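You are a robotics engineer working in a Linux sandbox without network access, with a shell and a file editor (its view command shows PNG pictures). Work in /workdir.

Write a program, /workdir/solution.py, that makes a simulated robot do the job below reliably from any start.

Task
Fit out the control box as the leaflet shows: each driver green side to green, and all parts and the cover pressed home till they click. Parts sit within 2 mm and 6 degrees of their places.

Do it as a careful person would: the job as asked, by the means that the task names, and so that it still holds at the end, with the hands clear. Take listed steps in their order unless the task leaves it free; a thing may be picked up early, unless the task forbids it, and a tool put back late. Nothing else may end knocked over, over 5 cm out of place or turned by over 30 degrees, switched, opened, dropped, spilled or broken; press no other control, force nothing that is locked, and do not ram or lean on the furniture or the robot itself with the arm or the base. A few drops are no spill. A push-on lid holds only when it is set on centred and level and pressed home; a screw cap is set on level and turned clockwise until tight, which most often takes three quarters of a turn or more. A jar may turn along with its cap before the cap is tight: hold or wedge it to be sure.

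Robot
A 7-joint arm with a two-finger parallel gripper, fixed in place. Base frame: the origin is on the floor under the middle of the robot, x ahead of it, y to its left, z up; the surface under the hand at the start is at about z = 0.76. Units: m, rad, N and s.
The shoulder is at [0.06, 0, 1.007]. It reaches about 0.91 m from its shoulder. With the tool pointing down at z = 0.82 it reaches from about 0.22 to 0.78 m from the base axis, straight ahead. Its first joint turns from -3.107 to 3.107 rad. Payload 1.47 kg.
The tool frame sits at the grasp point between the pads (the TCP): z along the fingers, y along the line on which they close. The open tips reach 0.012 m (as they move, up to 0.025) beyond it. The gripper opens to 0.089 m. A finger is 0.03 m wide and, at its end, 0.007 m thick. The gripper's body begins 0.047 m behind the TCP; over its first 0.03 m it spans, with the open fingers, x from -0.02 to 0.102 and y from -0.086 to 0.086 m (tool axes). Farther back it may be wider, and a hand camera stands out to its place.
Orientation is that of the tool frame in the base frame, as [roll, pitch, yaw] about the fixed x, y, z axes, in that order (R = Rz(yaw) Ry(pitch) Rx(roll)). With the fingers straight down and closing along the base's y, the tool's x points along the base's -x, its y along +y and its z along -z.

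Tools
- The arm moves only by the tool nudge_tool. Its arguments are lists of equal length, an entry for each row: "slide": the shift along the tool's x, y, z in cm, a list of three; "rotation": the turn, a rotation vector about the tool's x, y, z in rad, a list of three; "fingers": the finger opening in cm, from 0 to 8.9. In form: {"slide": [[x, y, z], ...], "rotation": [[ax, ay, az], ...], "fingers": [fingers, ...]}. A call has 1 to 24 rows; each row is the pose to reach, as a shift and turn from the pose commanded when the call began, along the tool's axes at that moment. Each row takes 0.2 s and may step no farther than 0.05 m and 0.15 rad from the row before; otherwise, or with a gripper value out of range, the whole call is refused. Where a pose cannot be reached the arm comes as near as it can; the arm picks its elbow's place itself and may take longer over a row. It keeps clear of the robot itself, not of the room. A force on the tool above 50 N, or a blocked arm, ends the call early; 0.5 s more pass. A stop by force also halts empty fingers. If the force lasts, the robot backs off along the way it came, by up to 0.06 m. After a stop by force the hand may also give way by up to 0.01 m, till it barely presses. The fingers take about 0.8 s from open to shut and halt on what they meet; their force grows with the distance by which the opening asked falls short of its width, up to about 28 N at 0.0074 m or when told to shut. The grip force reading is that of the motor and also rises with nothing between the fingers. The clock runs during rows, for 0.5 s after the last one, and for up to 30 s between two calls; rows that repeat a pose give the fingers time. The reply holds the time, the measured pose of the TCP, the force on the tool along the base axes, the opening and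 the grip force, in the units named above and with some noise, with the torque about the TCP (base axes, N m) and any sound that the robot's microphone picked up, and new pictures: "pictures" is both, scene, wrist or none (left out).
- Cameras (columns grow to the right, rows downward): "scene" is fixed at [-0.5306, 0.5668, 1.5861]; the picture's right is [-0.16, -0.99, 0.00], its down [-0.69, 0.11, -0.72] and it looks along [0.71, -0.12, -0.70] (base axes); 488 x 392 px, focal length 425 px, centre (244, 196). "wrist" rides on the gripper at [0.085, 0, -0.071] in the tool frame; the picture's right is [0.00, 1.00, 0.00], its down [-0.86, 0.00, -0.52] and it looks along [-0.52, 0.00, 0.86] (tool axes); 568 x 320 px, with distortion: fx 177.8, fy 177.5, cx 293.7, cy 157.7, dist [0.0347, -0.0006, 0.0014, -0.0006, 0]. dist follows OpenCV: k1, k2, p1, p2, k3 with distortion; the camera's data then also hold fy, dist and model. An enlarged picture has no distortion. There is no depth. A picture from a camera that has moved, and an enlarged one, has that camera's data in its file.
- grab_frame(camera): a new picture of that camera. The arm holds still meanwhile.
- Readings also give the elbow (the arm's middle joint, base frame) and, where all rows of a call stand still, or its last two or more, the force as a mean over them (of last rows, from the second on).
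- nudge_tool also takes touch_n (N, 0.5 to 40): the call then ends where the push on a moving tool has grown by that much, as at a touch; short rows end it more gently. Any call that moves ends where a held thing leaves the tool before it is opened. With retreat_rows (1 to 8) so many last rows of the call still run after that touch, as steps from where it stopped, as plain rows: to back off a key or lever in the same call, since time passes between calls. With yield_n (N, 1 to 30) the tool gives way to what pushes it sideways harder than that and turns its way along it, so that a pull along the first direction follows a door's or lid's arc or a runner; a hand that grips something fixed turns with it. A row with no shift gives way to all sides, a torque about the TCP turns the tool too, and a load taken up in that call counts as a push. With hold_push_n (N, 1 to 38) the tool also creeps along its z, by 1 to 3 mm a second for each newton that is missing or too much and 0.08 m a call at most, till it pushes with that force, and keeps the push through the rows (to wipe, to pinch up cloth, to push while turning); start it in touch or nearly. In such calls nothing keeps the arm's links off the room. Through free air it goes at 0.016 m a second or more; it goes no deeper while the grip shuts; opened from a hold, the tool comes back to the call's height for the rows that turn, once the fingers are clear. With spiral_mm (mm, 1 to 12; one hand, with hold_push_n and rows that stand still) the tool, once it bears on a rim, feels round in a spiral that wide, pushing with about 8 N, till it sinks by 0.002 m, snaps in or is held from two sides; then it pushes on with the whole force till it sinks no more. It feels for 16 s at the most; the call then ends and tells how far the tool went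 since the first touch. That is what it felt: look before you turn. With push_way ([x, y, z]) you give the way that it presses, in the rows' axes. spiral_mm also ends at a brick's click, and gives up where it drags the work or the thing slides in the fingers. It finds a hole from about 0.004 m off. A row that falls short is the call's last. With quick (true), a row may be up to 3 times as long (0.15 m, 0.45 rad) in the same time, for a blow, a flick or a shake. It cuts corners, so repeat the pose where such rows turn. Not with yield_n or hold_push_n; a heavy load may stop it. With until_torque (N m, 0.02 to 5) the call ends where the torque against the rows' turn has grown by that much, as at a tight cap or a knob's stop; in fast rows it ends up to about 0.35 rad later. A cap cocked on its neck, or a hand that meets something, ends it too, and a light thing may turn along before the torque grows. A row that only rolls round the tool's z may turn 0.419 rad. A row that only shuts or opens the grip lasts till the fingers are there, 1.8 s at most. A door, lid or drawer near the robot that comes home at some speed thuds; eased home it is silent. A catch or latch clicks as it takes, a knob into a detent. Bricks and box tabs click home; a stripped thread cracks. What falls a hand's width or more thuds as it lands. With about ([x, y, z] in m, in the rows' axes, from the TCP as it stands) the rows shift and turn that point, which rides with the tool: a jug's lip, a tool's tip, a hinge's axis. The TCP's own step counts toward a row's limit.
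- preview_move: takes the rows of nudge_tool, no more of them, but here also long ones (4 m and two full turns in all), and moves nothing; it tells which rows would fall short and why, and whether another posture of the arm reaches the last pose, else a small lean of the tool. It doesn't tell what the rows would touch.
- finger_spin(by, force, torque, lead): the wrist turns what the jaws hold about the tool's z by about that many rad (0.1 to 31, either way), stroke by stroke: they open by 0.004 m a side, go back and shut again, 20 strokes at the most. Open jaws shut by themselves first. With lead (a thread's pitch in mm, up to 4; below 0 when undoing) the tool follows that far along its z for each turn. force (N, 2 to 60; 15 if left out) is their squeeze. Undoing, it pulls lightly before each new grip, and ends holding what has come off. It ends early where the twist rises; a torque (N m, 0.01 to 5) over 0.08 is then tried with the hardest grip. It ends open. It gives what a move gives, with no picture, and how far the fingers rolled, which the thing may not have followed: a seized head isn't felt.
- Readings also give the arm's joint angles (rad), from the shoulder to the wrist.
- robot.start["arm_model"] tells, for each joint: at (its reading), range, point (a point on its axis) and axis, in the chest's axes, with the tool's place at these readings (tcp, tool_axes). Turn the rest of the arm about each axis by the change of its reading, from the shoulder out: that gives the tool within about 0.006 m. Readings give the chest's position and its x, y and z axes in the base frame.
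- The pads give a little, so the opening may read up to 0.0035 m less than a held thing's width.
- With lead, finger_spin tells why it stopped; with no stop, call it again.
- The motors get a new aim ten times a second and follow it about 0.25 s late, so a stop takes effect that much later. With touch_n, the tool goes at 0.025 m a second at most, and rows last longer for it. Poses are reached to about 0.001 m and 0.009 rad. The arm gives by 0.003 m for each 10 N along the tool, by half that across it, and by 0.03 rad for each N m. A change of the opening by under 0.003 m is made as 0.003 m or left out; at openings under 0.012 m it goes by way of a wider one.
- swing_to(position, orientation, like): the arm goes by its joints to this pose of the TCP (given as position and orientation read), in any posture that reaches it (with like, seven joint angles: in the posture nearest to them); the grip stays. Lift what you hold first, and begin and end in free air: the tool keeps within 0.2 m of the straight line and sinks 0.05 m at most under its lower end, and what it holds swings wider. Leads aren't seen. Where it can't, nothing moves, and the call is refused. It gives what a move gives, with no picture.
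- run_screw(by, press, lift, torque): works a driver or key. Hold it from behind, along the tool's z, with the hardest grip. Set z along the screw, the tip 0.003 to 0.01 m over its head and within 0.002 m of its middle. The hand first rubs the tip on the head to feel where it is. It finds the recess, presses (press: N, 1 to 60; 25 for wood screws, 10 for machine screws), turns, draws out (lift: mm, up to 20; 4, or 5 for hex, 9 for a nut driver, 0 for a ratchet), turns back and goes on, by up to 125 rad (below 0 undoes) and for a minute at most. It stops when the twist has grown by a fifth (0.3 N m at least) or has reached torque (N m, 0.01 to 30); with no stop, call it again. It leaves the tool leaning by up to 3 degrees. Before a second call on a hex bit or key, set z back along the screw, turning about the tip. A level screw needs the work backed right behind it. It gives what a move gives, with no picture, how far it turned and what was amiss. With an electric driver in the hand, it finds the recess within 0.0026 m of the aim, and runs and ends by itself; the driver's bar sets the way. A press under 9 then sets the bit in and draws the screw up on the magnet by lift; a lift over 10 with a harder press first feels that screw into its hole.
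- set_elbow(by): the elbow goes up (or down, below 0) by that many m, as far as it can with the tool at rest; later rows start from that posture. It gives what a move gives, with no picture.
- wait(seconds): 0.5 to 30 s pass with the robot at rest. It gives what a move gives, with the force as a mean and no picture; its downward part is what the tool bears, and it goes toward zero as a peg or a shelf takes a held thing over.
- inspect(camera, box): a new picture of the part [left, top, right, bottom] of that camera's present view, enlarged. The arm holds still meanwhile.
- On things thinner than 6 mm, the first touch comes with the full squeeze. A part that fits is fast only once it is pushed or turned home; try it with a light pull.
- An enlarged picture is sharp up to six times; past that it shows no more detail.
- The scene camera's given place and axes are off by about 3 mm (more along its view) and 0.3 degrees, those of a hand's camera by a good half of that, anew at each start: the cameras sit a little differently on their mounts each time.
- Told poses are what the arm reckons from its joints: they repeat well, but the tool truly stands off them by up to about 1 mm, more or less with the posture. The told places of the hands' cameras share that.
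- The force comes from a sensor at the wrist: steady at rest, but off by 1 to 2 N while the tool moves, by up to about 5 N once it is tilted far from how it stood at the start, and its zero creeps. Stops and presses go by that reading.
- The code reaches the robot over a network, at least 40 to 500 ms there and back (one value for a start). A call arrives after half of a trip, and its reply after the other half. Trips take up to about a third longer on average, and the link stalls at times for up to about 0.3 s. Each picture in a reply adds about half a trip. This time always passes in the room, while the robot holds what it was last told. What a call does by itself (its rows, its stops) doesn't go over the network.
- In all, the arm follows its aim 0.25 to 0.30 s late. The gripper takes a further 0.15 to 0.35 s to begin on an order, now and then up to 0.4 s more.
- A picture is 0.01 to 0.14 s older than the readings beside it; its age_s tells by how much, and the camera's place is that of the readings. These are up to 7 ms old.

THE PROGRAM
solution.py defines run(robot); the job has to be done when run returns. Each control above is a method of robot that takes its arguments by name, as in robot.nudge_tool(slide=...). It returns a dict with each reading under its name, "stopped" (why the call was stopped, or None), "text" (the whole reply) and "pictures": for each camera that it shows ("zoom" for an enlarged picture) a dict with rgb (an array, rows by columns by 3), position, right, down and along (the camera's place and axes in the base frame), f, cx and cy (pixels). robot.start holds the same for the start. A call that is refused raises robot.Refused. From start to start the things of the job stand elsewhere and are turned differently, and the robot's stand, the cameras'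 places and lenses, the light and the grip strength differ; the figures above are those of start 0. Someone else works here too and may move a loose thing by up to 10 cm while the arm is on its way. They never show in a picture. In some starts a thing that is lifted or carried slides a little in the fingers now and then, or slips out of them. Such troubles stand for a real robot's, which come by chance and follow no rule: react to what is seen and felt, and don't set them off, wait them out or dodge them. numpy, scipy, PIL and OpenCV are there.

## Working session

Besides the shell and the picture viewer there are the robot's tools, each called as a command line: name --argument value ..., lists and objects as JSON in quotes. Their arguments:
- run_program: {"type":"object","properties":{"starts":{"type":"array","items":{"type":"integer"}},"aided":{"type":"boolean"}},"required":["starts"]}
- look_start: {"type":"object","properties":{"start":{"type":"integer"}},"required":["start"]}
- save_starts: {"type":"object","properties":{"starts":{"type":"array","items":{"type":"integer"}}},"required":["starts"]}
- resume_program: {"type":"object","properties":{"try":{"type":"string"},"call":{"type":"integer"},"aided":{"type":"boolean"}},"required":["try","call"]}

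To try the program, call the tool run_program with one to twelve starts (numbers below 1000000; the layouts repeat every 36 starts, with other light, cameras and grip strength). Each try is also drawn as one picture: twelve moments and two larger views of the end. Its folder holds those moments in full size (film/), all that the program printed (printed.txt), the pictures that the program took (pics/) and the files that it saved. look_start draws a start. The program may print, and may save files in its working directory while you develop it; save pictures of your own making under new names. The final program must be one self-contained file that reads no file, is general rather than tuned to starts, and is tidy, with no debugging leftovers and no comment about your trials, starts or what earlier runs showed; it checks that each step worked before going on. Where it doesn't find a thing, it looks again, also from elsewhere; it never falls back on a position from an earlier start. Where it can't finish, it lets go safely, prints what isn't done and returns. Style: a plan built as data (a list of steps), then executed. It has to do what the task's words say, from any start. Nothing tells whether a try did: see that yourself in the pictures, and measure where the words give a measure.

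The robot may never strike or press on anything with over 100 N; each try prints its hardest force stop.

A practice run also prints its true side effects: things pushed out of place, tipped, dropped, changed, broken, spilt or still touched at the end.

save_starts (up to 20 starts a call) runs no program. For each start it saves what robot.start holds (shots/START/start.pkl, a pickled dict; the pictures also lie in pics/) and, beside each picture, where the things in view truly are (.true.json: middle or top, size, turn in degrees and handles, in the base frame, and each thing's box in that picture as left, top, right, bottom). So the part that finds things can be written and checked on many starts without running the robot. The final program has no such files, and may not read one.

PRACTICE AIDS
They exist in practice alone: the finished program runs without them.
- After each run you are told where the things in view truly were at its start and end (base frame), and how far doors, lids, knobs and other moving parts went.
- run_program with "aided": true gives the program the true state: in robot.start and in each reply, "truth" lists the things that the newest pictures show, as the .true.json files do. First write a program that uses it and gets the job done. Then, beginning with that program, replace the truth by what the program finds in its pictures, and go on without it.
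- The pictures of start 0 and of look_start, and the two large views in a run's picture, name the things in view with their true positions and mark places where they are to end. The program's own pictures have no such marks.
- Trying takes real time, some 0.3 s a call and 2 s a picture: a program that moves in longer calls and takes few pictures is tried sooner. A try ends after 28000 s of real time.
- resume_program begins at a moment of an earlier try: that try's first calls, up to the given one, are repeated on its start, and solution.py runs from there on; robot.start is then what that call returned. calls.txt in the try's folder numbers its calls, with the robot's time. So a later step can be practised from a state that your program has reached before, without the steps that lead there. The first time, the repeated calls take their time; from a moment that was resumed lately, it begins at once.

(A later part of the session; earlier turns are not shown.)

```bash
cd /workdir && cat src/e_room.py
```

```text
# ---------------------------------------------------------------- the bench and what is on it

def bench_grid(edge, pitch, height, depths):
    """Points on the stretch of bench where the things of the job may lie."""
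    return carry(edge, sheet(np.arange(*depths, pitch), np.arange(-800, 800, pitch), height))


class Room:
    """What is known of the bench, and how to move over it without touching anything."""

    def __init__(self, arm):
        self.arm = arm
        self.edge = None
        self.poses = {}
        self.clamps = []
        self.fitted = []
        self.views = []
        self.details = []
        self.emptied = []
        self.doubted = []
        self.carried, self.load = None, NOTHING
        self.stale = False

    def parts(self):
        """The parts in the box, as (shape, pose) pairs."""
        return [(part.shape, self.poses[BOX] @ part.seat) for part in self.fitted]

    def things(self):
        return [thing for thing in self.poses.items() if thing[0] is not self.carried] + self.parts()

    def relief(self, middle):
        """A function for the height of what stands under points near a place, or within a margin of them."""
        heights = surface(self.things(), (middle + square(241, 1)).reshape(-1, 3)).reshape(241, 241)
        grown = [cv2.dilate(heights, np.ones((size, size))) for size in (1, 3, 5, 7)]

        def ground(points, margin=1):
            cells = np.clip(points - middle + 120.5, 0, 240).astype(int)
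            return grown[margin][cells[..., 0], cells[..., 1]]
        return ground

    def refit(self, shape, views):
        """Make a big thing's pose better with close pictures of a piece of it."""
        poses = self.poses[shape], fit(shape, self.poses[shape], views, (3, 2, 1.5, 1), (2, 2, 0.01, 1e-4, 1e-4, 0.02))
        self.poses[shape] = max(poses, key=lambda pose: support(shape, pose, views, 1))

    def remember(self, view, more=()):
        """Note which of a picture's rays end on the bench or on a known thing."""
        view.clear = cv2.erode(cv2.medianBlur(view.colour("ground"), 3), np.ones((2, 2)))
        for shape, pose in [*self.things(), *more]:
            if shape is not TRAY:
                view.clear = np.maximum(view.clear, view.outline(shape, pose))
        view.clear[int(max(view.centre[1] + PALM_SLOPE * view.focal, 0)):] = 0
        view.maps.clear()
        return view

    def doubt(self, points, views, margin):
        """For each row of points, how many were never seen to be clear."""
        height = np.maximum(points[..., 2:] - BENCH - margin, 0)
        clear = (self.depth(points) < 12) | (height[..., 0] > 290)
        for view, share in product(views, (0, 0.5, 1)):
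            column = points * [1, 1, 0] + Z * (BENCH + share * height)
            clear = np.maximum(clear, view.sample(view.clear, column))
        return np.clip(1.6 - 2 * clear, 0, 1).sum(1)

    def risk(self, points, views, margin):
        """For each row of points, how many are in doubt or come near a known thing."""
        flat = points.reshape(-1, 3)
        near = np.zeros(len(flat))
        for shape, pose in self.things() + self.clamps:
            local = carry(inverse(pose), flat)
            close = np.linalg.norm(local - shape.middle, axis=1) < shape.radius + margin
            near[close] = np.maximum(near[close], np.clip(1.5 - 1.5 * shape.distance(local[close]) / margin, 0, 2))
        return 2 * near.reshape(points.shape[:2]).sum(1) + self.doubt(points, views, margin)

    def depth(self, points):
        """How far the points lie behind the bench's front edge."""
        return carry(inverse(self.edge), points)[..., 0]

    def body_risk(self, poses, extra=NOTHING):
        points = np.r_[BODY_POINTS, self.load, extra]
        return 2 * self.risk(np.array([carry(pose, points) for pose in poses]), self.views, 8)

    def best(self, poses, costs, extra=NOTHING):
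        """The index of the pose that is easiest to reach and least likely to touch anything."""
        strains = np.array([self.arm.strain(pose) for pose in poses])
        if strains.min() > 100:
            raise NoRoom("out of reach")
        return (costs + np.where(strains > 100, np.inf, strains) + self.body_risk(poses, extra)).argmin()

    def aloft(self, pose, heights, leeway, upright):
        """The pose shifted toward a lane behind the edge, and raised; if asked, with the fingers down.

        The first of two heights holds up to the lane, the second farther back.
        """
        tip = carry(pose, TIP)
        tip += np.clip(125 - self.depth(tip), *leeway) * self.edge[:3, 0]
        tip[2] = max(tip[2], BENCH + np.interp(self.depth(tip), (130, 200), heights))
        return tool_at(tip, turn(upright * turn_onto(pose[:3, 2], -Z)) @ axes_of(pose))

    def exposure(self, way):
        """A cost for the chance that a load which slips on a way bounces over the bench's edge."""
        tips = np.array([carry(pose, TIP) for pose in way])
        return 50 * np.exp(-2 * self.depth(tips) / np.clip(tips[:, 2] - BENCH, 10, 65)).mean() * bool(self.carried)

    def route(self, up, over, spin, back, early, extra):
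        """A way from one raised pose to another that climbs only where it must, and the cost of its climbing.

        It bends by `back` toward the robot, and makes the share `early` of its turn in its first half.
        """
        def raised(pose, lift):
            return self.arm.within_reach(shift(lift * Z) @ pose)

        blend = [up] + glide(up, over, spin)
        middle = (carry(up, TIP) + carry(over, TIP)) / 2 - back * self.edge[:3, 0]
        via = tool_at(middle, axes_of(blend[int(early * (len(blend) - 1))]))
        first = wrap(heading(via[:3, 1]) - heading(up[:3, 1]) - early * spin) + early * spin
        way, lifts = [up] + glide(up, via, first) + glide(via, over, spin - first), np.arange(0, 280, 25)
        levels = np.zeros(len(way), int)
        for k in np.flatnonzero(self.body_risk([raised(pose, 0) for pose in way], extra) > 0.3):
            levels[k] = (self.body_risk([raised(way[k], lift) for lift in lifts], extra) + lifts / 80).argmin()
        apart = np.abs(np.arange(len(way)) - np.arange(len(way))[:, None])
        lifts = lifts[(levels - np.maximum(apart - 1, 0)).max(1)]
        return list(map(raised, way, lifts)), lifts.mean() / (20 if self.carried else 50)

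    def sink(self, goal):
        """Come down to the goal warily, since somebody may have put a thing there."""
        tilting = abs(tilt_of(goal) - tilt_of(self.arm.pose)) > 0.2
        if self.arm.follow(glide(self.arm.aim, goal, pace=10), touch_n=12 if tilting else 6):
            self.stale = True
            self.arm.rise(20)
            raise Trouble("something is in the way")

    def travel(self, goal):
        """Go to the goal by the lowest way that is clear; a load is kept low and off the edge, in case it slips."""
        arm = self.arm
        arm.untangle()
        extra = lattice([-16, 16], np.array([-1, 1]) * (arm.width / 2 + 10), [TIP[2] + 6])
        hang = carry(goal, TIP)[2] - carry(goal, np.r_[extra, self.load])[:, 2].min()
        far, spin = gap(arm.tip, carry(goal, TIP)) > 70, arm.spin_to(goal)
        # Turning while the hand leans much can turn the wrist over.
        hazard = 6 * max(tilt_of(arm.pose) - 0.3, tilt_of(goal) - 0.3, 0) * min(abs(spin) + far, 1.5)
        leeways, clearances = {(0, 0): 0}, [(70, 70) if far else (14, 14)]
        if far and self.carried:
            leeways, clearances = {(0, 75): 0, (-80, 75): 0.3, (-160, 75): 0.5, (0, 0): 0.5}, [(22, 40), (40, 40)]
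        ways = product((0,) if self.carried else (0, 120), (0.5, 0, 1), leeways, {0, hazard > 0.3}, clearances)
        least = np.inf
        for cost, (back, early, leeway, upright, clearance) in sorted(
                (0.02 * w[0] + 0.3 * (w[1] != 0.5) + leeways[w[2]] - hazard * w[3] + w[4][0] / 25, w) for w in ways):
            if cost < least - 0.2:
                ends = [self.aloft(pose, hang + np.array(clearance), leeway, upright) for pose in (arm.aim, goal)]
                way, climb = self.route(*ends, spin, back, early, extra)
                up, over = (tool_at(carry(way[k], TIP), axes_of(pose)) for k, pose in ((0, arm.aim), (-1, goal)))
                way = glide(arm.aim, up, pace=20) + glide(up, way[0]) + way[1:-1] + glide(way[-1], over)
                descent = glide(over, goal, pace=20)
                twist = max(abs(arm.wrist(pose)[1]) for pose in way)
                cost += climb + self.exposure(way) + 10 * max(twist - 2.9, 0)
                cost += self.body_risk(way + descent, extra).sum()
                if cost < least:
                    least, chosen = cost, way + [pose for pose in descent if carry(pose, TIP)[2] > BENCH + hang + 60]
        if chosen[-1][2, 3] - goal[2, 3] < 8:
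            arm.follow(chosen + glide(chosen[-1], goal, pace=20))
        else:
            arm.follow(chosen)
            self.sink(goal)

    def stand_over(self, point, offsets, yaw=None, spins=np.arange(-4, 5) / 2, tilt=0.0, unlike=None):
        """Go to where a point lies at one of some offsets in the tool's frame, to see it unlike from another eye."""
        bearing = heading(point - self.arm.shoulder)
        yaw = bearing if yaw is None else yaw
        poses, costs = [], []
        for offset, spin, lean, rise in product(offsets, spins, (0, 0.15, 0.3, 0.45, 0.6), (0, 40, 90)):
            axes = turn(-lean * level(bearing + np.pi / 2)) @ tool_axes(yaw + spin, tilt)
            poses.append(tool_at(point, axes, offset + Z * rise))
            costs.append(abs(spin) + 2 * lean + rise / 20)
            if unlike is not None:
                apart = np.linalg.norm(unit(carry(poses[-1], CAMERA) - point) - unit(unlike - point))
                costs[-1] += 20 * max(0.5 - apart, 0)
        fingers = finger_points(self.arm.width)[::4]
        pose = poses[self.best(poses, costs, fingers)]
        if self.body_risk([pose], fingers)[0] > 10:
            raise NoRoom("the hand has no room to look")
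        self.travel(pose)

    # ------------------------------------------------------------ the big things

    def make_out(self, view):
        """Find the bench's front edge and, roughly, the big things in a wide picture; tells whether it shows them."""
        edge, contrast = front_edge(view)
        grid, found = bench_grid(edge, 4, 0, (40, 330)), {}
        for shape in (BOX, COVER, TRAY):
            poses = [fit(shape, pose, [view], (8, 6, 4, 3), FLAT) for pose in standing_poses(shape, view, grid, 5)]
            found[shape] = max(poses, key=lambda p: support(shape, p, [view], 3) + colour_score(shape, p, view) / 5e4)
        if contrast < 0.1 or support(BOX, found[BOX], [view], 3) < 0.1:
            return False
        if self.fitted and found[BOX][:3, 0] @ self.poses[BOX][:3, 0] < 0:
            found[BOX] = found[BOX] @ FLIPS[1]
        grid = bench_grid(edge, 4, 28, (100, 520))
        teal = cv2.blur(view.sample(view.evidence("teal"), grid), (27, 25))
        self.clamps = [(CLAMP, shift(grid[p] - 28 * Z) @ axes_of(edge)) for p in peaks(teal, 30, 1) if teal[p] > 0.2]
        self.poses, self.edge = found, edge
        self.views = [self.remember(view)]
        return True

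    def overview(self):
        """Look at the bench from high above, if need be from several sides."""
        arm = self.arm
        arm.untangle()
        for bearing in (0, 0.6, -0.6):
            arm.rise_to(300)
            goal = tool_at(590 * level(bearing) + Z * (BENCH + 520), tool_axes(bearing, 0.4), CAMERA)
            arm.follow(glide(arm.aim, goal, arm.spin_to(goal)))
            arm.lift_elbow()
            arm.set_gain()
            if self.make_out(arm.look()):
                return
        raise Trouble("the control box is nowhere to be seen")

    def measure_box(self):
        """Fit the box from three sides, which also tells how the camera sits on the hand."""
        arm, middle = self.arm, carry(self.poses[BOX], BOX.middle)
        views = []
        for spin, tilt in ((0.9, 0), (0, 0.3), (-0.9, 0)):
            self.stand_over(middle, [(35, 0, 115)], heading(middle) + spin, (0, -0.3, 0.3, -0.6, 0.6), tilt)
            views.append(arm.look(middle, 165, self.parts()))
            self.views.append(self.remember(arm.look()))
        pose, mount = calibrate(BOX, self.poses[BOX], views)
        if min(support(BOX, pose, [view], 1) for view in views) < 0.2:
            raise Trouble("the box is not where it was seen")
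        self.poses[BOX], arm.mount = pose, mount
        for view in self.views + self.details:
            view.pose = view.told @ mount
        trays = [fit(TRAY, self.poses[TRAY] @ flip, self.details, (5, 3, 2, 1.5), FLAT) for flip in FLIPS]
        self.poses[TRAY] = max(trays, key=lambda tray: support(TRAY, tray, self.details, 1.5))

    def locate(self, shape):
        """Find the box or the cover anew, since somebody may have moved it."""
        arm, near = self.arm, self.poses[shape][:3, 3] * [1, 1, 0] + Z * BENCH
        aside = np.array([60, 0, 30]) * (self.carried is COVER)
        self.stand_over(near, [aside + (45, 0, 250)])
        view = arm.look(near, 380)
        poses = [shift(near) @ turn(heading(self.poses[shape][:3, 0]) * Z)]
        poses += standing_poses(shape, view, near + square(64, 4), 2)
        poses = [fit(shape, pose, [view], (6, 4, 3, 2), FLAT) for pose in poses]
        pose = max(poses, key=lambda p: colour_score(shape, p, view))
        middle, views = carry(pose, shape.middle), []
        self.poses[shape] = pose
        for offset in ((70, 0, 130), (0, 30, 140)):
            self.stand_over(middle, [aside + offset])
            views.append(arm.look(middle, 200, self.parts() * (shape is BOX)))
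        poses = [fit(shape, pose, views, (4, 3, 2, 1.5, 1), FLAT)]
        if shape is COVER and min(gap(place, self.poses[BOX][:3, 3]) for place in (near, middle)) < 160:
            poses += perched_poses(views, middle)
        self.poses[shape] = max(poses, key=lambda p: support(shape, p, views, 1.5))
        if support(shape, self.poses[shape], views, 1.5) < 0.15:
            self.stale = True
            raise Trouble("the box or its cover is not where it was seen")
        return self.poses[shape]

    # ------------------------------------------------------------ the loose parts

    def scan(self, spot):
        """Two pictures from above that show the bench from front to back around a spot."""
        self.stand_over(spot, [(-20, 0, 345)], heading(self.edge[:3, 0]), (0,), 0.2)
        self.keep(self.arm.look())
        return [self.arm.look(spot + way * self.edge[:3, 0], 230, self.parts()) for way in (-85, 85)]

    def keep(self, view):
        """Add a wide picture to the first few and the last few."""
        self.views = self.views[:6] + self.views[6:][-3:] + [self.remember(view)]

    def survey(self, stations=(-60, 230), depths=(170,)):
        """Scan the bench at stations along its edge, counted from the box, and at depths behind the edge."""
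        along = carry(inverse(self.edge), self.poses[BOX][:3, 3])[1]
        self.emptied, self.details = [], []
        for depth, station in product(depths, stations):
            spot = carry(self.edge, [depth, along + station, 0])
            if gap(spot, self.arm.shoulder) < 950:
                with suppress(NoRoom):
                    self.details += self.scan(spot)

    def doubts(self, place):
        """How often something near this place has proved not to be the part that was sought."""
        return sum(gap(place, other) < 30 for other in self.doubted)

    def patches(self, colour, views, grid):
        """Patches of a colour as (score, place) pairs, with less weight on those that proved to be something else."""
        found = []
        for view in views:
            for score, place in spots(view, colour, grid):
                rise = surface(self.things(), place[None])[0] + 8 - place[2]
                place = place + (view.eye - place) * rise / (view.eye[2] - place[2])
                found.append((score / (1 + self.doubts(place)), place))
            view.maps.clear()
        return found

    def sightings(self, colour, near=None):
        """Where a colour shows, the likeliest first: in the survey, or else in a new scan around a point."""
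        if near is None:
            found = [(score * np.interp(self.depth(place), (280, 360), (1, 0.4)), place)
                     for score, place in self.patches(colour, self.details, bench_grid(self.edge, 2, 8, (0, 560)))
                     if all(gap(place, other) > 16 for other in self.emptied)]
        else:
            spot = near * [1, 1, 0] + Z * BENCH
            found = self.patches(colour, self.scan(spot), spot + 8 * Z + square(160, 2))
            found = [(score / (50 + gap(place, near)), place) for score, place in found]
        places = []
        for _, place in sorted(found, key=lambda spot: -spot[0]):
            reachable = gap(place, self.arm.shoulder) < 880 and self.depth(place) > 4
            if reachable and all(gap(place, other) > 16 for other in places):
                places.append(place)
        return places

    def close_look(self, colour, near):
        """Two close pictures of a part that should lie near a point, and the point made better.

        Each further look at a place is from another side, to get out of any glare.
        """
        arm, looks = self.arm, self.doubts(near)
        yaw = heading(near - arm.shoulder) + 1.3 * np.sin(2 * looks)
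        self.stand_over(near, [((60, 5, 25)[looks % 3], 0, 100)], yaw)
        self.keep(arm.look())
        found = self.patches(colour, [arm.look(near, 120, self.parts())], near + square(50, 2))
        if not found:
            return None, near
        near = max(found, key=lambda spot: spot[0] / (15 + gap(spot[1], near)))[1]
        first = arm.look(near, 80, self.parts())
        offsets = [(-10, 30, 100), (-10, -30, 100), (45, 85, 95), (45, -85, 95)]
        self.stand_over(near, offsets, heading(arm.pose[:3, 0]), (0, -0.4, 0.4), unlike=first.eye)
        return [first, arm.look(near, 80, self.parts())], near
```

```bash
cd /workdir && cat src/f_hand.py
```

```text
# ---------------------------------------------------------------- handling

SIDE_TILT = 1.38
Grasp = namedtuple("Grasp", "tool opening width cheeks")


def grip_axes(across, lean=0.0):
    """Tool axes that close along a direction and point down, but for a lean about that direction."""
    down = unit(across * across[2] - Z)
    axes = np.eye(4)
    axes[:3, :3] = np.array([np.cross(across, down), across, down]).T
    return axes @ turn(-lean * Y)


def tilted_pose(corner, yaw, tilt=SIDE_TILT):
    """The hand tilted, or on its side, with the lower corner of the fingertips at a point."""
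    return tool_at(corner, tool_axes(yaw, tilt), TIP - 15 * X)


def coverage(tool, cheeks):
    """The share of the worse covered of two faces that lies between the fingers."""
    x, _, z = carry(inverse(tool), cheeks).transpose(2, 0, 1)
    return (np.clip(15 - np.abs(x), 0, 1) * np.clip(TIP[2] - z, 0, 1)).mean(1).min()


class Hand:
    """Finding loose parts, gripping them, turning them upright and setting them down."""

    def __init__(self, arm, room):
        self.arm, self.room = arm, room
        self.stage = None
        self.grasp = None
        self.held = None
        self.tare = 0.0
        self.stuck = 0
        self.start_afresh()

    def start_afresh(self):
        """Forget the part that was handled last."""
        self.last_seen = None
        self.expected = []
        self.guesses = []
        self.fresh = []
        self.failed = []
        self.shoved = 0
        self.room.doubted = []

    # ------------------------------------------------------------ finding

    def examine(self, part, near):
        """How surely the part lies near a point, and its pose."""
        room = self.room
        views, near = room.close_look(part.colour, near)
        if not views:
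            return 0, None
        expected = [pose for pose in self.expected if gap(pose[:3, 3], near) < 60]
        for shape in (BOX, TRAY):
            if shape.distance(carry(inverse(room.poses[shape]), [near]))[0] < 15:
                room.refit(shape, views)
        seat = room.poses[BOX] @ part.seat
        if gap(near, seat[:3, 3]) < 20:
            expected = [shift(rise * Z) @ seat for rise in (0, 2.7, PIN)]
            for view in views:
                view.others = room.parts() + [(BOX, room.poses[BOX])]
        guesses = [pose for pose in self.guesses if gap(carry(pose, part.shape.middle), near) < 12]
        score, pose = find_pose(part.shape, views, near, room.things(), expected, guesses[-6:])
        self.guesses.append(pose)
        self.fresh = [room.remember(view, [(part.shape, pose)]) for view in views]
        if any(np.linalg.norm(pose[:3, 3] - seat[:3, 3]) < 8 for _, seat in room.parts()):
            return 0, None
        share, fill = np.max([colour_shares(part.shape, pose, view, part.colour) for view in views], 0)
        return score * (0.4 + 0.6 * share) * min(share * fill / part.solid, 1), pose

    def places(self, colour):
        """Places to look for a part: where it was, around there, and then all over the bench."""
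        room = self.room
        for place in room.sightings(colour)[:1] if self.last_seen is None else [self.last_seen]:
            yield place
            with suppress(NoRoom):
                yield from room.sightings(colour, place)[:2]
        self.last_seen = None
        for stations, depths, count in (((-60, 230), (170,), 2), ((320, 60, -220, -460), (170, 410), 6)):
            room.survey(stations, depths)
            for _ in range(count):
                yield from room.sightings(colour)[:1]

    def find(self, part):
        """The pose of a loose part."""
        for place in self.places(part.colour):
            self.room.emptied.append(place)
            for sure in (0.28, 0.22, 0.2):
                try:
                    score, pose = self.examine(part, place)
                except NoRoom:
                    score = 0
                if score > sure:
                    self.last_seen, self.expected, self.guesses = carry(pose, part.shape.middle), [], []
                    return pose
                self.room.doubted.append(place)
                if score < 0.15:
                    break
        raise Trouble(f"the {part.name} is nowhere to be seen")

    def expect(self, shape, pose):
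        """Note where a thing should be found next."""
        self.last_seen, self.expected = carry(pose, shape.middle), [pose]

    # ------------------------------------------------------------ gripping

    def finger_risk(self, tools, openings):
        """For each pose, how likely the fingers are to come down on something, the more so if the like has failed."""
        fingers = np.array([carry(tool, finger_points(opening)) for tool, opening in zip(tools, openings)])
        ground, wary = self.room.relief(fingers.mean((0, 1))), 1 + 2 * len(self.failed)
        hits = [(fingers[..., 2] < ground(fingers, margin)).sum(1) for margin in (1, 2, 3)]
        alike = sum(np.exp(-(np.linalg.norm((tools - tool)[:, :3] @ [*point, 1], axis=1) / spread) ** 2)
                    for tool, (point, spread) in product(self.failed, ((TIP, 6), (CAMERA, 50))))
        between = np.array([carry(tool, lattice(np.linspace(-15, 15, 5), np.linspace(-0.4, 0.4, 5) * opening, [TIP[2]]))
                            for tool, opening in zip(tools, openings)])
        return (2 * hits[0] + wary * (0.5 * np.minimum(hits[1], 3) + 0.15 * np.minimum(hits[2], 3)) + 2.5 * alike
                + 0.6 * self.room.doubt(np.concatenate([fingers, between], 1), self.fresh or self.room.views, 1.5))

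    def choose(self, options):
        """The best of some (grasp, cost) pairs, and its cost with all risks."""
        options = [option for option in options if self.arm.strain(option[0].tool) < 100]
        if not options:
            return None, np.inf
        grasps, costs = zip(*options)
        tools = np.array([grasp.tool for grasp in grasps])
        costs = costs + self.finger_risk(tools, [grasp.opening for grasp in grasps])
        best = self.room.best(tools, costs)
        return grasps[best], costs[best] + self.room.body_risk([tools[best]])[0]

    def close_on(self, grasp, shape, pose, overshoot=0.0, anyhow=False):
        """Come straight down from just above a grasp and shut the fingers, if need be on whatever sides they meet."""
        arm = self.arm
        arm.grip(grasp.opening)
        self.tare = arm.force[2]
        if arm.feel(shift(-overshoot * Z) @ grasp.tool):
            arm.rise(0.3)
        if arm.pose[2, 3] - grasp.tool[2, 3] > 2.5 and coverage(arm.pose, grasp.cheeks) < 0.3:
            raise Trouble("the fingers came down on something")
        arm.grip(0)
        self.grasp = grasp._replace(width=max(arm.width + 0.5, 4.5)) if anyhow else grasp
        self.check_hold()
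        self.held = inverse(arm.pose) @ pose
        self.held[1, 3] -= carry(inverse(arm.pose), grasp.cheeks)[..., 1].mean()
        spans = [np.linspace(lo, hi, 2 + int((hi - lo) / 35)) for lo, hi in zip(shape.lo.min(0), shape.hi.max(0))]
        self.room.carried, self.room.load = shape, carry(self.held, lattice(*spans))

    def check_hold(self):
        if abs(self.arm.width - self.grasp.width + 0.5) > 2:
            raise Trouble("the fingers don't hold it as they should")

    def take_from_above(self, grasp, shape, pose, overshoot=0.0, anyhow=False):
        if grasp is None:
            raise Trouble("the fingers have no room")
        self.failed.append(grasp.tool)
        self.room.travel(shift(32 * Z) @ grasp.tool)
        self.close_on(grasp, shape, pose, overshoot, anyhow)

    def lift_alone(self):
        """Lift a part a little, and make sure by the weight that nothing else comes with it."""
        arm, start = self.arm, self.arm.aim
        arm.rise(14)
        for _ in range(2):
            arm.grip(0)
            self.check_hold()
            if self.tare - arm.force[2] < 0.6:
                self.failed.pop()
                return
        arm.feel(start)
        self.let_go()
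        raise Trouble("the fingers caught hold of something else")

    def top_grasps(self, part, pose):
        """Ways to take a lying part from above, squarely or not, with their costs."""
        shape, ground = part.shape, self.room.relief(pose[:3, 3])
        corners = carry(pose, shape.corners)
        spare = np.clip(0.075 * np.ptp(corners[:, 2]), 0.6, 2)
        for axis, swing, margin in product(range(3), np.arange(-2, 3) * 0.35, (5, 2.5)):
            across, cheeks = carry(turn(swing * Z), pose[:3, axis]), carry(pose, shape.cheeks(axis))
            if abs(across[2]) > 0.65:
                continue
            if abs(across[2]) < 0.04:
                across = unit(across * [1, 1, 0])
            extent, middle = corners @ across, cheeks.mean((0, 1))
            middle += across * ((extent.min() + extent.max()) / 2 - middle @ across)
            opening, down = np.ptp(extent) + 2 * margin, grip_axes(across)[:3, 2]
            swept = swept_points(opening)
            for lean, slide in product(np.arange(-5, 6) * 0.15, np.arange(-4, 5) * 4):
                axes = grip_axes(across, lean)
                tool = tool_at(middle + slide * unit(axes[:3, 0] * [1, 1, 0]), axes)
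                points = carry(tool, swept)
                tool = shift(down * ((points[:, 2] - ground(points)).min() - spare) / -down[2]) @ tool
                covered = coverage(tool, cheeks)
                cost = ((1, 0, 3)[axis] + 5 * abs(swing) + 3 * abs(lean) + 2.5 - margin / 2 + abs(slide) / 12
                        + np.interp(covered, (0.15, 0.35, 1), (9, 4, 0)))
                if covered > 0.15:
                    for flip in FLIPS:
                        yield Grasp(tool @ flip, opening, np.ptp(extent), cheeks), cost

    def pushes(self, body, ground):
        """The best few shifts, with their costs, that take some points to where there is room and reach."""
        room, middle = self.room, body.mean(0)
        pushes = np.array([length * level(a) for length in (15, 30, 55, 85) for a in np.arange(24) * np.pi / 12])
        ways = np.concatenate([body + share * pushes[:, None] for share in (0.25, 0.5, 0.75, 1)], 1)
        ends = middle + pushes
        around = ends[:, None] + [radius * level(a) for radius in (8, 16, 24) for a in np.arange(12) * np.pi / 6]
        views = self.fresh + room.views[-1:]
        cramped = [room.body_risk([tool_at(end, tool_axes(yaw)) for end in ends]) for yaw in np.arange(4) * np.pi / 2]
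        costs = (40 * (ways[..., 2] + 1.5 < ground(ways)).mean(1) + 40 * room.doubt(ways, views, 1.5) / ways.shape[1]
                 + 12 * (np.abs(ground(around) - ground(ends)[:, None]) > 1).mean(1)
                 + 0.2 * room.doubt(around, views, 1.5) + 0.5 * np.mean(cramped, 0)
                 + np.maximum(45 - room.depth(ends), 0) + np.linalg.norm(pushes, axis=1) / 30
                 + [max(gap(end, self.arm.shoulder) - 710, 0) / 10 for end in ends])
        return [(pushes[k], costs[k]) for k in costs.argsort()[:40]]

    def shoves(self, part, pose):
        """Ways to push a part along with the fingertips, as (cost, tool, opening, push)."""
        corners, ground = carry(pose, part.shape.corners), self.room.relief(pose[:3, 3])
        body = carry(pose, part.shape.edge_points[::len(part.shape.edge_points) // 40])
        stances = [*product([np.pi], (0, 0.3, 0.5, 0.75)), (0, 0), (0, -0.3), *product((1.57, -1.57), (-0.3, 0, 0.4))]
        for (push, cost), (spin, tilt), opening in product(self.pushes(body, ground), stances, (0, 9)):
            course = turn(heading(push) * Z)
            points, thing = carry(tool_axes(spin, tilt), swept_points(opening)), corners @ course[:3, :3]
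            low = points[points[:, 2] < points[:, 2].min() + np.ptp(thing[:, 2]) + 1]
            rear = thing[thing[:, 0] < thing[:, 0].mean(), 2].max()
            for aside in (0, 4, -4):
                place = [thing[:, 0].min() - 2.5 - low[:, 0].max(), thing[:, 1].mean() + aside - low[:, 1].mean(), 0]
                way = np.concatenate([carry(course, points + place) + share * push for share in np.linspace(0, 1, 6)])
                place[2] = (ground(way) - way[:, 2]).max() + 0.8
                overlap = rear - place[2] - points[:, 2].min()
                if overlap > 1.5:
                    yield (cost + 8 / overlap + 2 * abs(tilt) + abs(aside) / 3 + (opening == 0) * gap(push, 0) / 40,
                           course @ shift(place) @ tool_axes(spin, tilt), opening, push + 2.5 * unit(push))

    def shove(self, part, pose):
        """Push a part that is hard to grip into the open, or nearer."""
        arm, room = self.arm, self.room
        self.shoved += 1
        options = [option for option in self.shoves(part, pose) if arm.strain(option[1]) < 100]
        if not options:
            return
        costs, tools, openings, pushes = zip(*options)
        ends = [shift(push) @ tool for push, tool in zip(pushes, tools)]
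        wakes = np.array([carry(tool, finger_points(opening)[::2]) + np.linspace(0.2, 1, 5)[:, None, None] * push
                          for _, tool, opening, push in options]).reshape(len(options), -1, 3)
        best = room.best(tools, costs + self.finger_risk(np.array(tools), openings) + room.body_risk(ends)
                         + 0.4 * room.doubt(wakes, self.fresh + room.views[-1:], 1.5))
        _, tool, opening, push = options[best]
        self.failed.append(tool)
        room.travel(shift(32 * Z) @ tool)
        arm.grip(opening)
        if arm.feel(tool):
            arm.rise(0.5)
        if carry(arm.pose, finger_points(opening))[:, 2].min() > carry(pose, part.shape.corners)[:, 2].max() - 1.5:
            raise Trouble("the hand came down on something")
        self.failed.pop()
        start = arm.aim
        arm.follow(glide(start, shift(push) @ start, pace=4), touch_n=4)
        self.expect(part.shape, shift((arm.pose - start)[:3, 3] - 2.5 * unit(push)) @ pose)
        arm.move(shift(-3 * unit(push)) @ arm.aim)
        arm.rise(30)
        arm.grip(32)

    def seat_cost(self, tool):
        """The cost of working at a socket so: the camera should have the box in view, the fingers room."""
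        room = self.room
        box, fingers = room.poses[BOX], carry(tool, finger_points(20))
        outward = np.clip(carry(inverse(box), tool[:3, 3])[0] / 15, -3, 3) * (tool[:3, 0] @ box[:3, 0])
        cramped = sum(shape.distance(carry(inverse(pose), fingers)).min() < 3 for shape, pose in room.parts())
        return outward + 20 * cramped

    def upright_grasps(self, part, pose):
        """Ways to take a standing part by its ends so that it can be put on its socket."""
        seat = self.room.poses[BOX] @ part.seat
        cheeks, width = carry(pose, part.shape.cheeks(1)), np.ptp(part.shape.corners[:, 1])
        for sign, lean in product((1, -1), (0, -0.08, 0.08)):
            grip = tool_at(0 * Z, grip_axes(sign * Y, lean))
            cost = self.arm.strain(seat @ grip) + self.room.body_risk([seat @ grip])[0] + self.seat_cost(seat @ grip)
            yield Grasp(pose @ grip, width + 10, width, cheeks), cost + 20 * abs(lean)

    # ------------------------------------------------------------ turning upright

    def overhang(self, spot, way):
        """How far the block on the hand's back hangs past the bench's edge in a grip from the side."""
        inward, along, _ = way @ self.room.edge[:3, :3]
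        return 116 * inward - 17 * abs(along) - self.room.depth(spot)

    def choose_stage(self):
        """A clear spot at the front edge, with x along the way that the hand points to grip from the side."""
        arm, room = self.arm, self.room
        stages, poses, costs = [], [], []
        for along, depth, slant in product(range(-700, 700, 20), (50, 62, 74, 86), np.arange(-6, 7) * 0.15):
            stage = room.edge @ shift([depth, along, 0]) @ turn(slant * Z)
            spot, yaw = stage[:3, 3], heading(stage[:3, 0])
            across, reach = abs(wrap(yaw - heading(spot - arm.shoulder))), gap(spot, arm.shoulder)
            if across > 1 and 430 < reach < 703 and self.overhang(spot, stage[:3, 0]) > 8:
                stages.append(stage)
                poses.append(tilted_pose(spot, yaw))
                costs.append(2 * abs(across - 1.15) + 2 * abs(slant) + reach / 300 + 100 / depth)
        rings = [radius * level(a) + height * Z for a in np.arange(20) * np.pi / 10
                 for radius, height in ((20, 4), (40, 4), (65, 30), (90, 62), (120, 75), (120, 150))]
        around = np.array([carry(stage, rings) for stage in stages])
        self.stage = stages[room.best(poses, costs + room.risk(around, room.views, 8))]

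    def side_axes(self, pose):
        """The level axis of a part to grip it across, and the way to come at it, its top first."""
        axis = 1 if abs(pose[2, 1]) < abs(pose[2, 0]) + 0.3 else 0
        way = unit(np.cross(pose[:3, axis], Z))
        return axis, way * (-1 if way @ (pose[:3, 2] - 0.3 * self.stage[:3, 0]) > 0 else 1)

    def on_stage(self, pose):
        axis, way = self.side_axes(pose)
        return (gap(pose[:3, 3], self.stage[:3, 3]) < 22 and self.overhang(pose[:3, 3], way) > 1
                and way @ self.stage[:3, 0] > 0.96 and abs(pose[2, axis]) < 0.12)

    def take_from_side(self, part, pose):
        """Grip a part on the stage with the hand on its side, and bring the hand upright."""
        shape = part.shape
        axis, way = self.side_axes(pose)
        cheeks, width = carry(pose, shape.cheeks(axis)), np.ptp(shape.corners[:, axis])
        corner = pose[:3, 3] + 10 * way
        if abs(pose[2, 2]) < 0.7:
            # Where the plane through the part at the height of its bite meets the bench.
            corner = carry(pose, part.bite * Z)
            corner += way * (way @ pose[:3, 2]) * pose[2, 2] * (corner[2] - BENCH)
        corner[2] = BENCH + 0.6
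        grasp = Grasp(tilted_pose(corner, heading(way)), width + 12, width, cheeks)
        self.failed.append(grasp.tool)
        self.room.travel(tool_at(corner + 55 * Z, tool_axes(heading(way))))
        self.room.sink(shift(32 * Z) @ grasp.tool)
        self.close_on(grasp, shape, pose, 2.5)
        self.straighten()
        self.check_hold()
        self.failed.pop()

    def straighten(self):
        """Lift the hand a little and bring the fingers to point down."""
        arm = self.arm
        arm.rise(14)
        arm.move(tool_at(arm.tip + 2 * Z, tool_axes(heading(arm.pose[:3, 1]) + np.pi / 2)))
        arm.lift_elbow()

    def set_down(self, part, goals):
        """Put the held part down in the best of some (pose, cost) pairs."""
        arm, shape = self.arm, part.shape
        costs, tools = [], []
        for (goal, cost), rock in product(goals, np.arange(-3, 4) * 0.07):
            pose = turn_about(goal[:3, 3], rock * (goal @ inverse(self.held))[:3, 1]) @ goal
            tool = pose @ inverse(self.held)
            fingers = carry(tool, finger_points(arm.width))[:, 2].min()
            tools.append(shift(Z * (BENCH - min(fingers, shape.lowest(pose)))) @ tool)
            costs.append(cost + 10 * abs(rock) + 0.8 * max(shape.lowest(pose) - fingers + 1, 0))
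        tool = tools[self.room.best(tools, costs)]
        self.room.travel(shift(16 * Z) @ tool)
        arm.feel(shift(-3 * Z) @ tool)
        self.room.stale |= arm.pose[2, 3] > tool[2, 3] + 9
        self.let_go()

    def let_go(self):
        """Open the fingers, note where the thing now is, and rise clear of it."""
        arm, room = self.arm, self.room
        arm.grip(self.grasp.width + 9)
        pose = arm.pose @ self.held
        self.expect(room.carried, room.carried.settled(pose))
        if room.carried in room.poses:
            room.poses[room.carried] = pose
        room.carried, room.load = None, NOTHING
        arm.rise(35)

    def lay_on_stage(self, part, pose):
        """Set the held part down so that its top faces the hand that will come from the side."""
        rest = part.shape.settled(pose)
        rest = shift((self.stage[:3, 3] - rest[:3, 3]) * [1, 1, 0]) @ rest
        swing = heading(self.stage[:3, 0]) - heading(self.side_axes(rest)[1])
        self.set_down(part, [(turn_about(rest[:3, 3], swing * Z) @ rest, 0)])

    def stand_on_stage(self, part):
        """Set the held part down as it now hangs, turned whichever way suits the hand."""
        rest = part.shape.settled(self.arm.pose @ self.held)
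        rest = shift((self.stage[:3, 3] + 10 * self.room.edge[:3, 0] - rest[:3, 3]) * [1, 1, 0]) @ rest
        swings = np.arange(-4, 5) * 0.4
        self.set_down(part, [(turn_about(rest[:3, 3], swing * Z) @ rest, abs(swing)) for swing in swings])

    def bring_to_stage(self, part, pose):
        """Carry a lying part to the stage, or else first shove it into the open."""
        grasp, cost = self.choose(self.top_grasps(part, pose))
        if cost > 9 + 3 * self.shoved:
            self.shove(part, pose)
            return
        thin = np.ptp(carry(pose, part.shape.corners)[:, 2]) < 8
        self.take_from_above(grasp, part.shape, pose, 2.5 * thin, anyhow=True)
        self.lift_alone()
        self.lay_on_stage(part, pose)

    def take_upright(self, part, pose):
        """Handle a loose part until it hangs in the fingers with its pins down."""
        for _ in range(8):
            upright = pose[2, 2] > 0.97
            if upright and part.shape.lowest(pose) < BENCH + 3:
                pose = part.shape.settled(pose)
            grasp, cost = self.choose(self.upright_grasps(part, pose) if upright else [])
            if cost < 20:
                self.take_from_above(grasp, part.shape, pose)
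                self.lift_alone()
                return
            if self.on_stage(pose):
                self.take_from_side(part, pose)
                if not part.keyed and self.held[2, 2] < -0.9 and abs(self.held[1, 1]) > 0.9:
                    return
                self.stand_on_stage(part)
            else:
                self.bring_to_stage(part, pose)
            pose = self.find(part)
        raise Trouble(f"the {part.name} won't stay upright")

    def see_held(self):
        """Measure where the held thing sits in the fingers, in which it may have slid; gives the camera's place."""
        self.check_hold()
        arm, shape = self.arm, self.room.carried
        pose, fingers = arm.pose @ self.held, (fingers_shape(self.grasp.width), arm.pose)
        view = arm.look(carry(pose, shape.middle), 22 + 1.6 * shape.radius, [fingers])

        def rated(start, cost):
            found = fit(shape, start, [view], (2.5, 1.8, 1.2, 0.8, 0.5), (0.8, 1, 1, 0.02, 0.015, 0.02))
            return support(shape, found, [view]) - cost, found

        results = [rated(shift(-slide * Z) @ pose @ turn(rock * Y), 0.03 * bool(slide) + slide / 250 + 0.6 * abs(rock))
                   for slide, rock in product((0, -1.5, 1.5, 3, 5, 7, 9), (0, -0.12, 0.12))]
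        pose = max(results, key=lambda result: result[0])[1]
        if shape is not COVER:
            results = rated(pose, 0), rated(pose @ turn_about(shape.middle, np.pi * X), 0.03)
            pose = max(results, key=lambda result: result[0] + colour_rating(shape, result[1], [view]))[1]
        self.held = inverse(arm.pose) @ pose
        if pose[2, 2] < 0.85:
            raise Trouble("it doesn't hang upright in the fingers")
        return view.eye

    # ------------------------------------------------------------ after a mishap

    def put_aside(self):
        """Lower a held part onto the stage, the cover where it stood; if that keeps failing, lower it just here."""
        arm, room = self.arm, self.room
        goal = tool_at(self.stage[:3, 3] + 10 * room.edge[:3, 0], axes_of(arm.pose))
        if room.carried in room.poses:
            goal = room.poses[room.carried] @ inverse(self.held)
        self.stuck += 1
        if self.stuck > 3:
            goal = shift(Z * (BENCH - carry(arm.pose, room.load)[:, 2].min())) @ arm.pose
        else:
            arm.rise(15)
            room.travel(shift(35 * Z) @ goal)
        arm.feel(shift(-2 * Z) @ goal)
        self.stuck = 0

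    def recover(self):
        """Get the hand upright, empty and clear."""
        arm, room = self.arm, self.room
        if tilt_of(arm.pose) > 0.9:
            self.straighten()
        if room.carried:
            arm.grip(arm.opening)
            arm.grip(arm.opening)
        if room.carried and arm.width > 1.5:
            if room.stale and room.carried not in room.poses:
                room.overview()
                self.choose_stage()
            self.put_aside()
        if room.carried:
            self.let_go()
        else:
            arm.grip(max(arm.width + 9, 30) if arm.opening == 0 else arm.opening)
            arm.rise(40)
```

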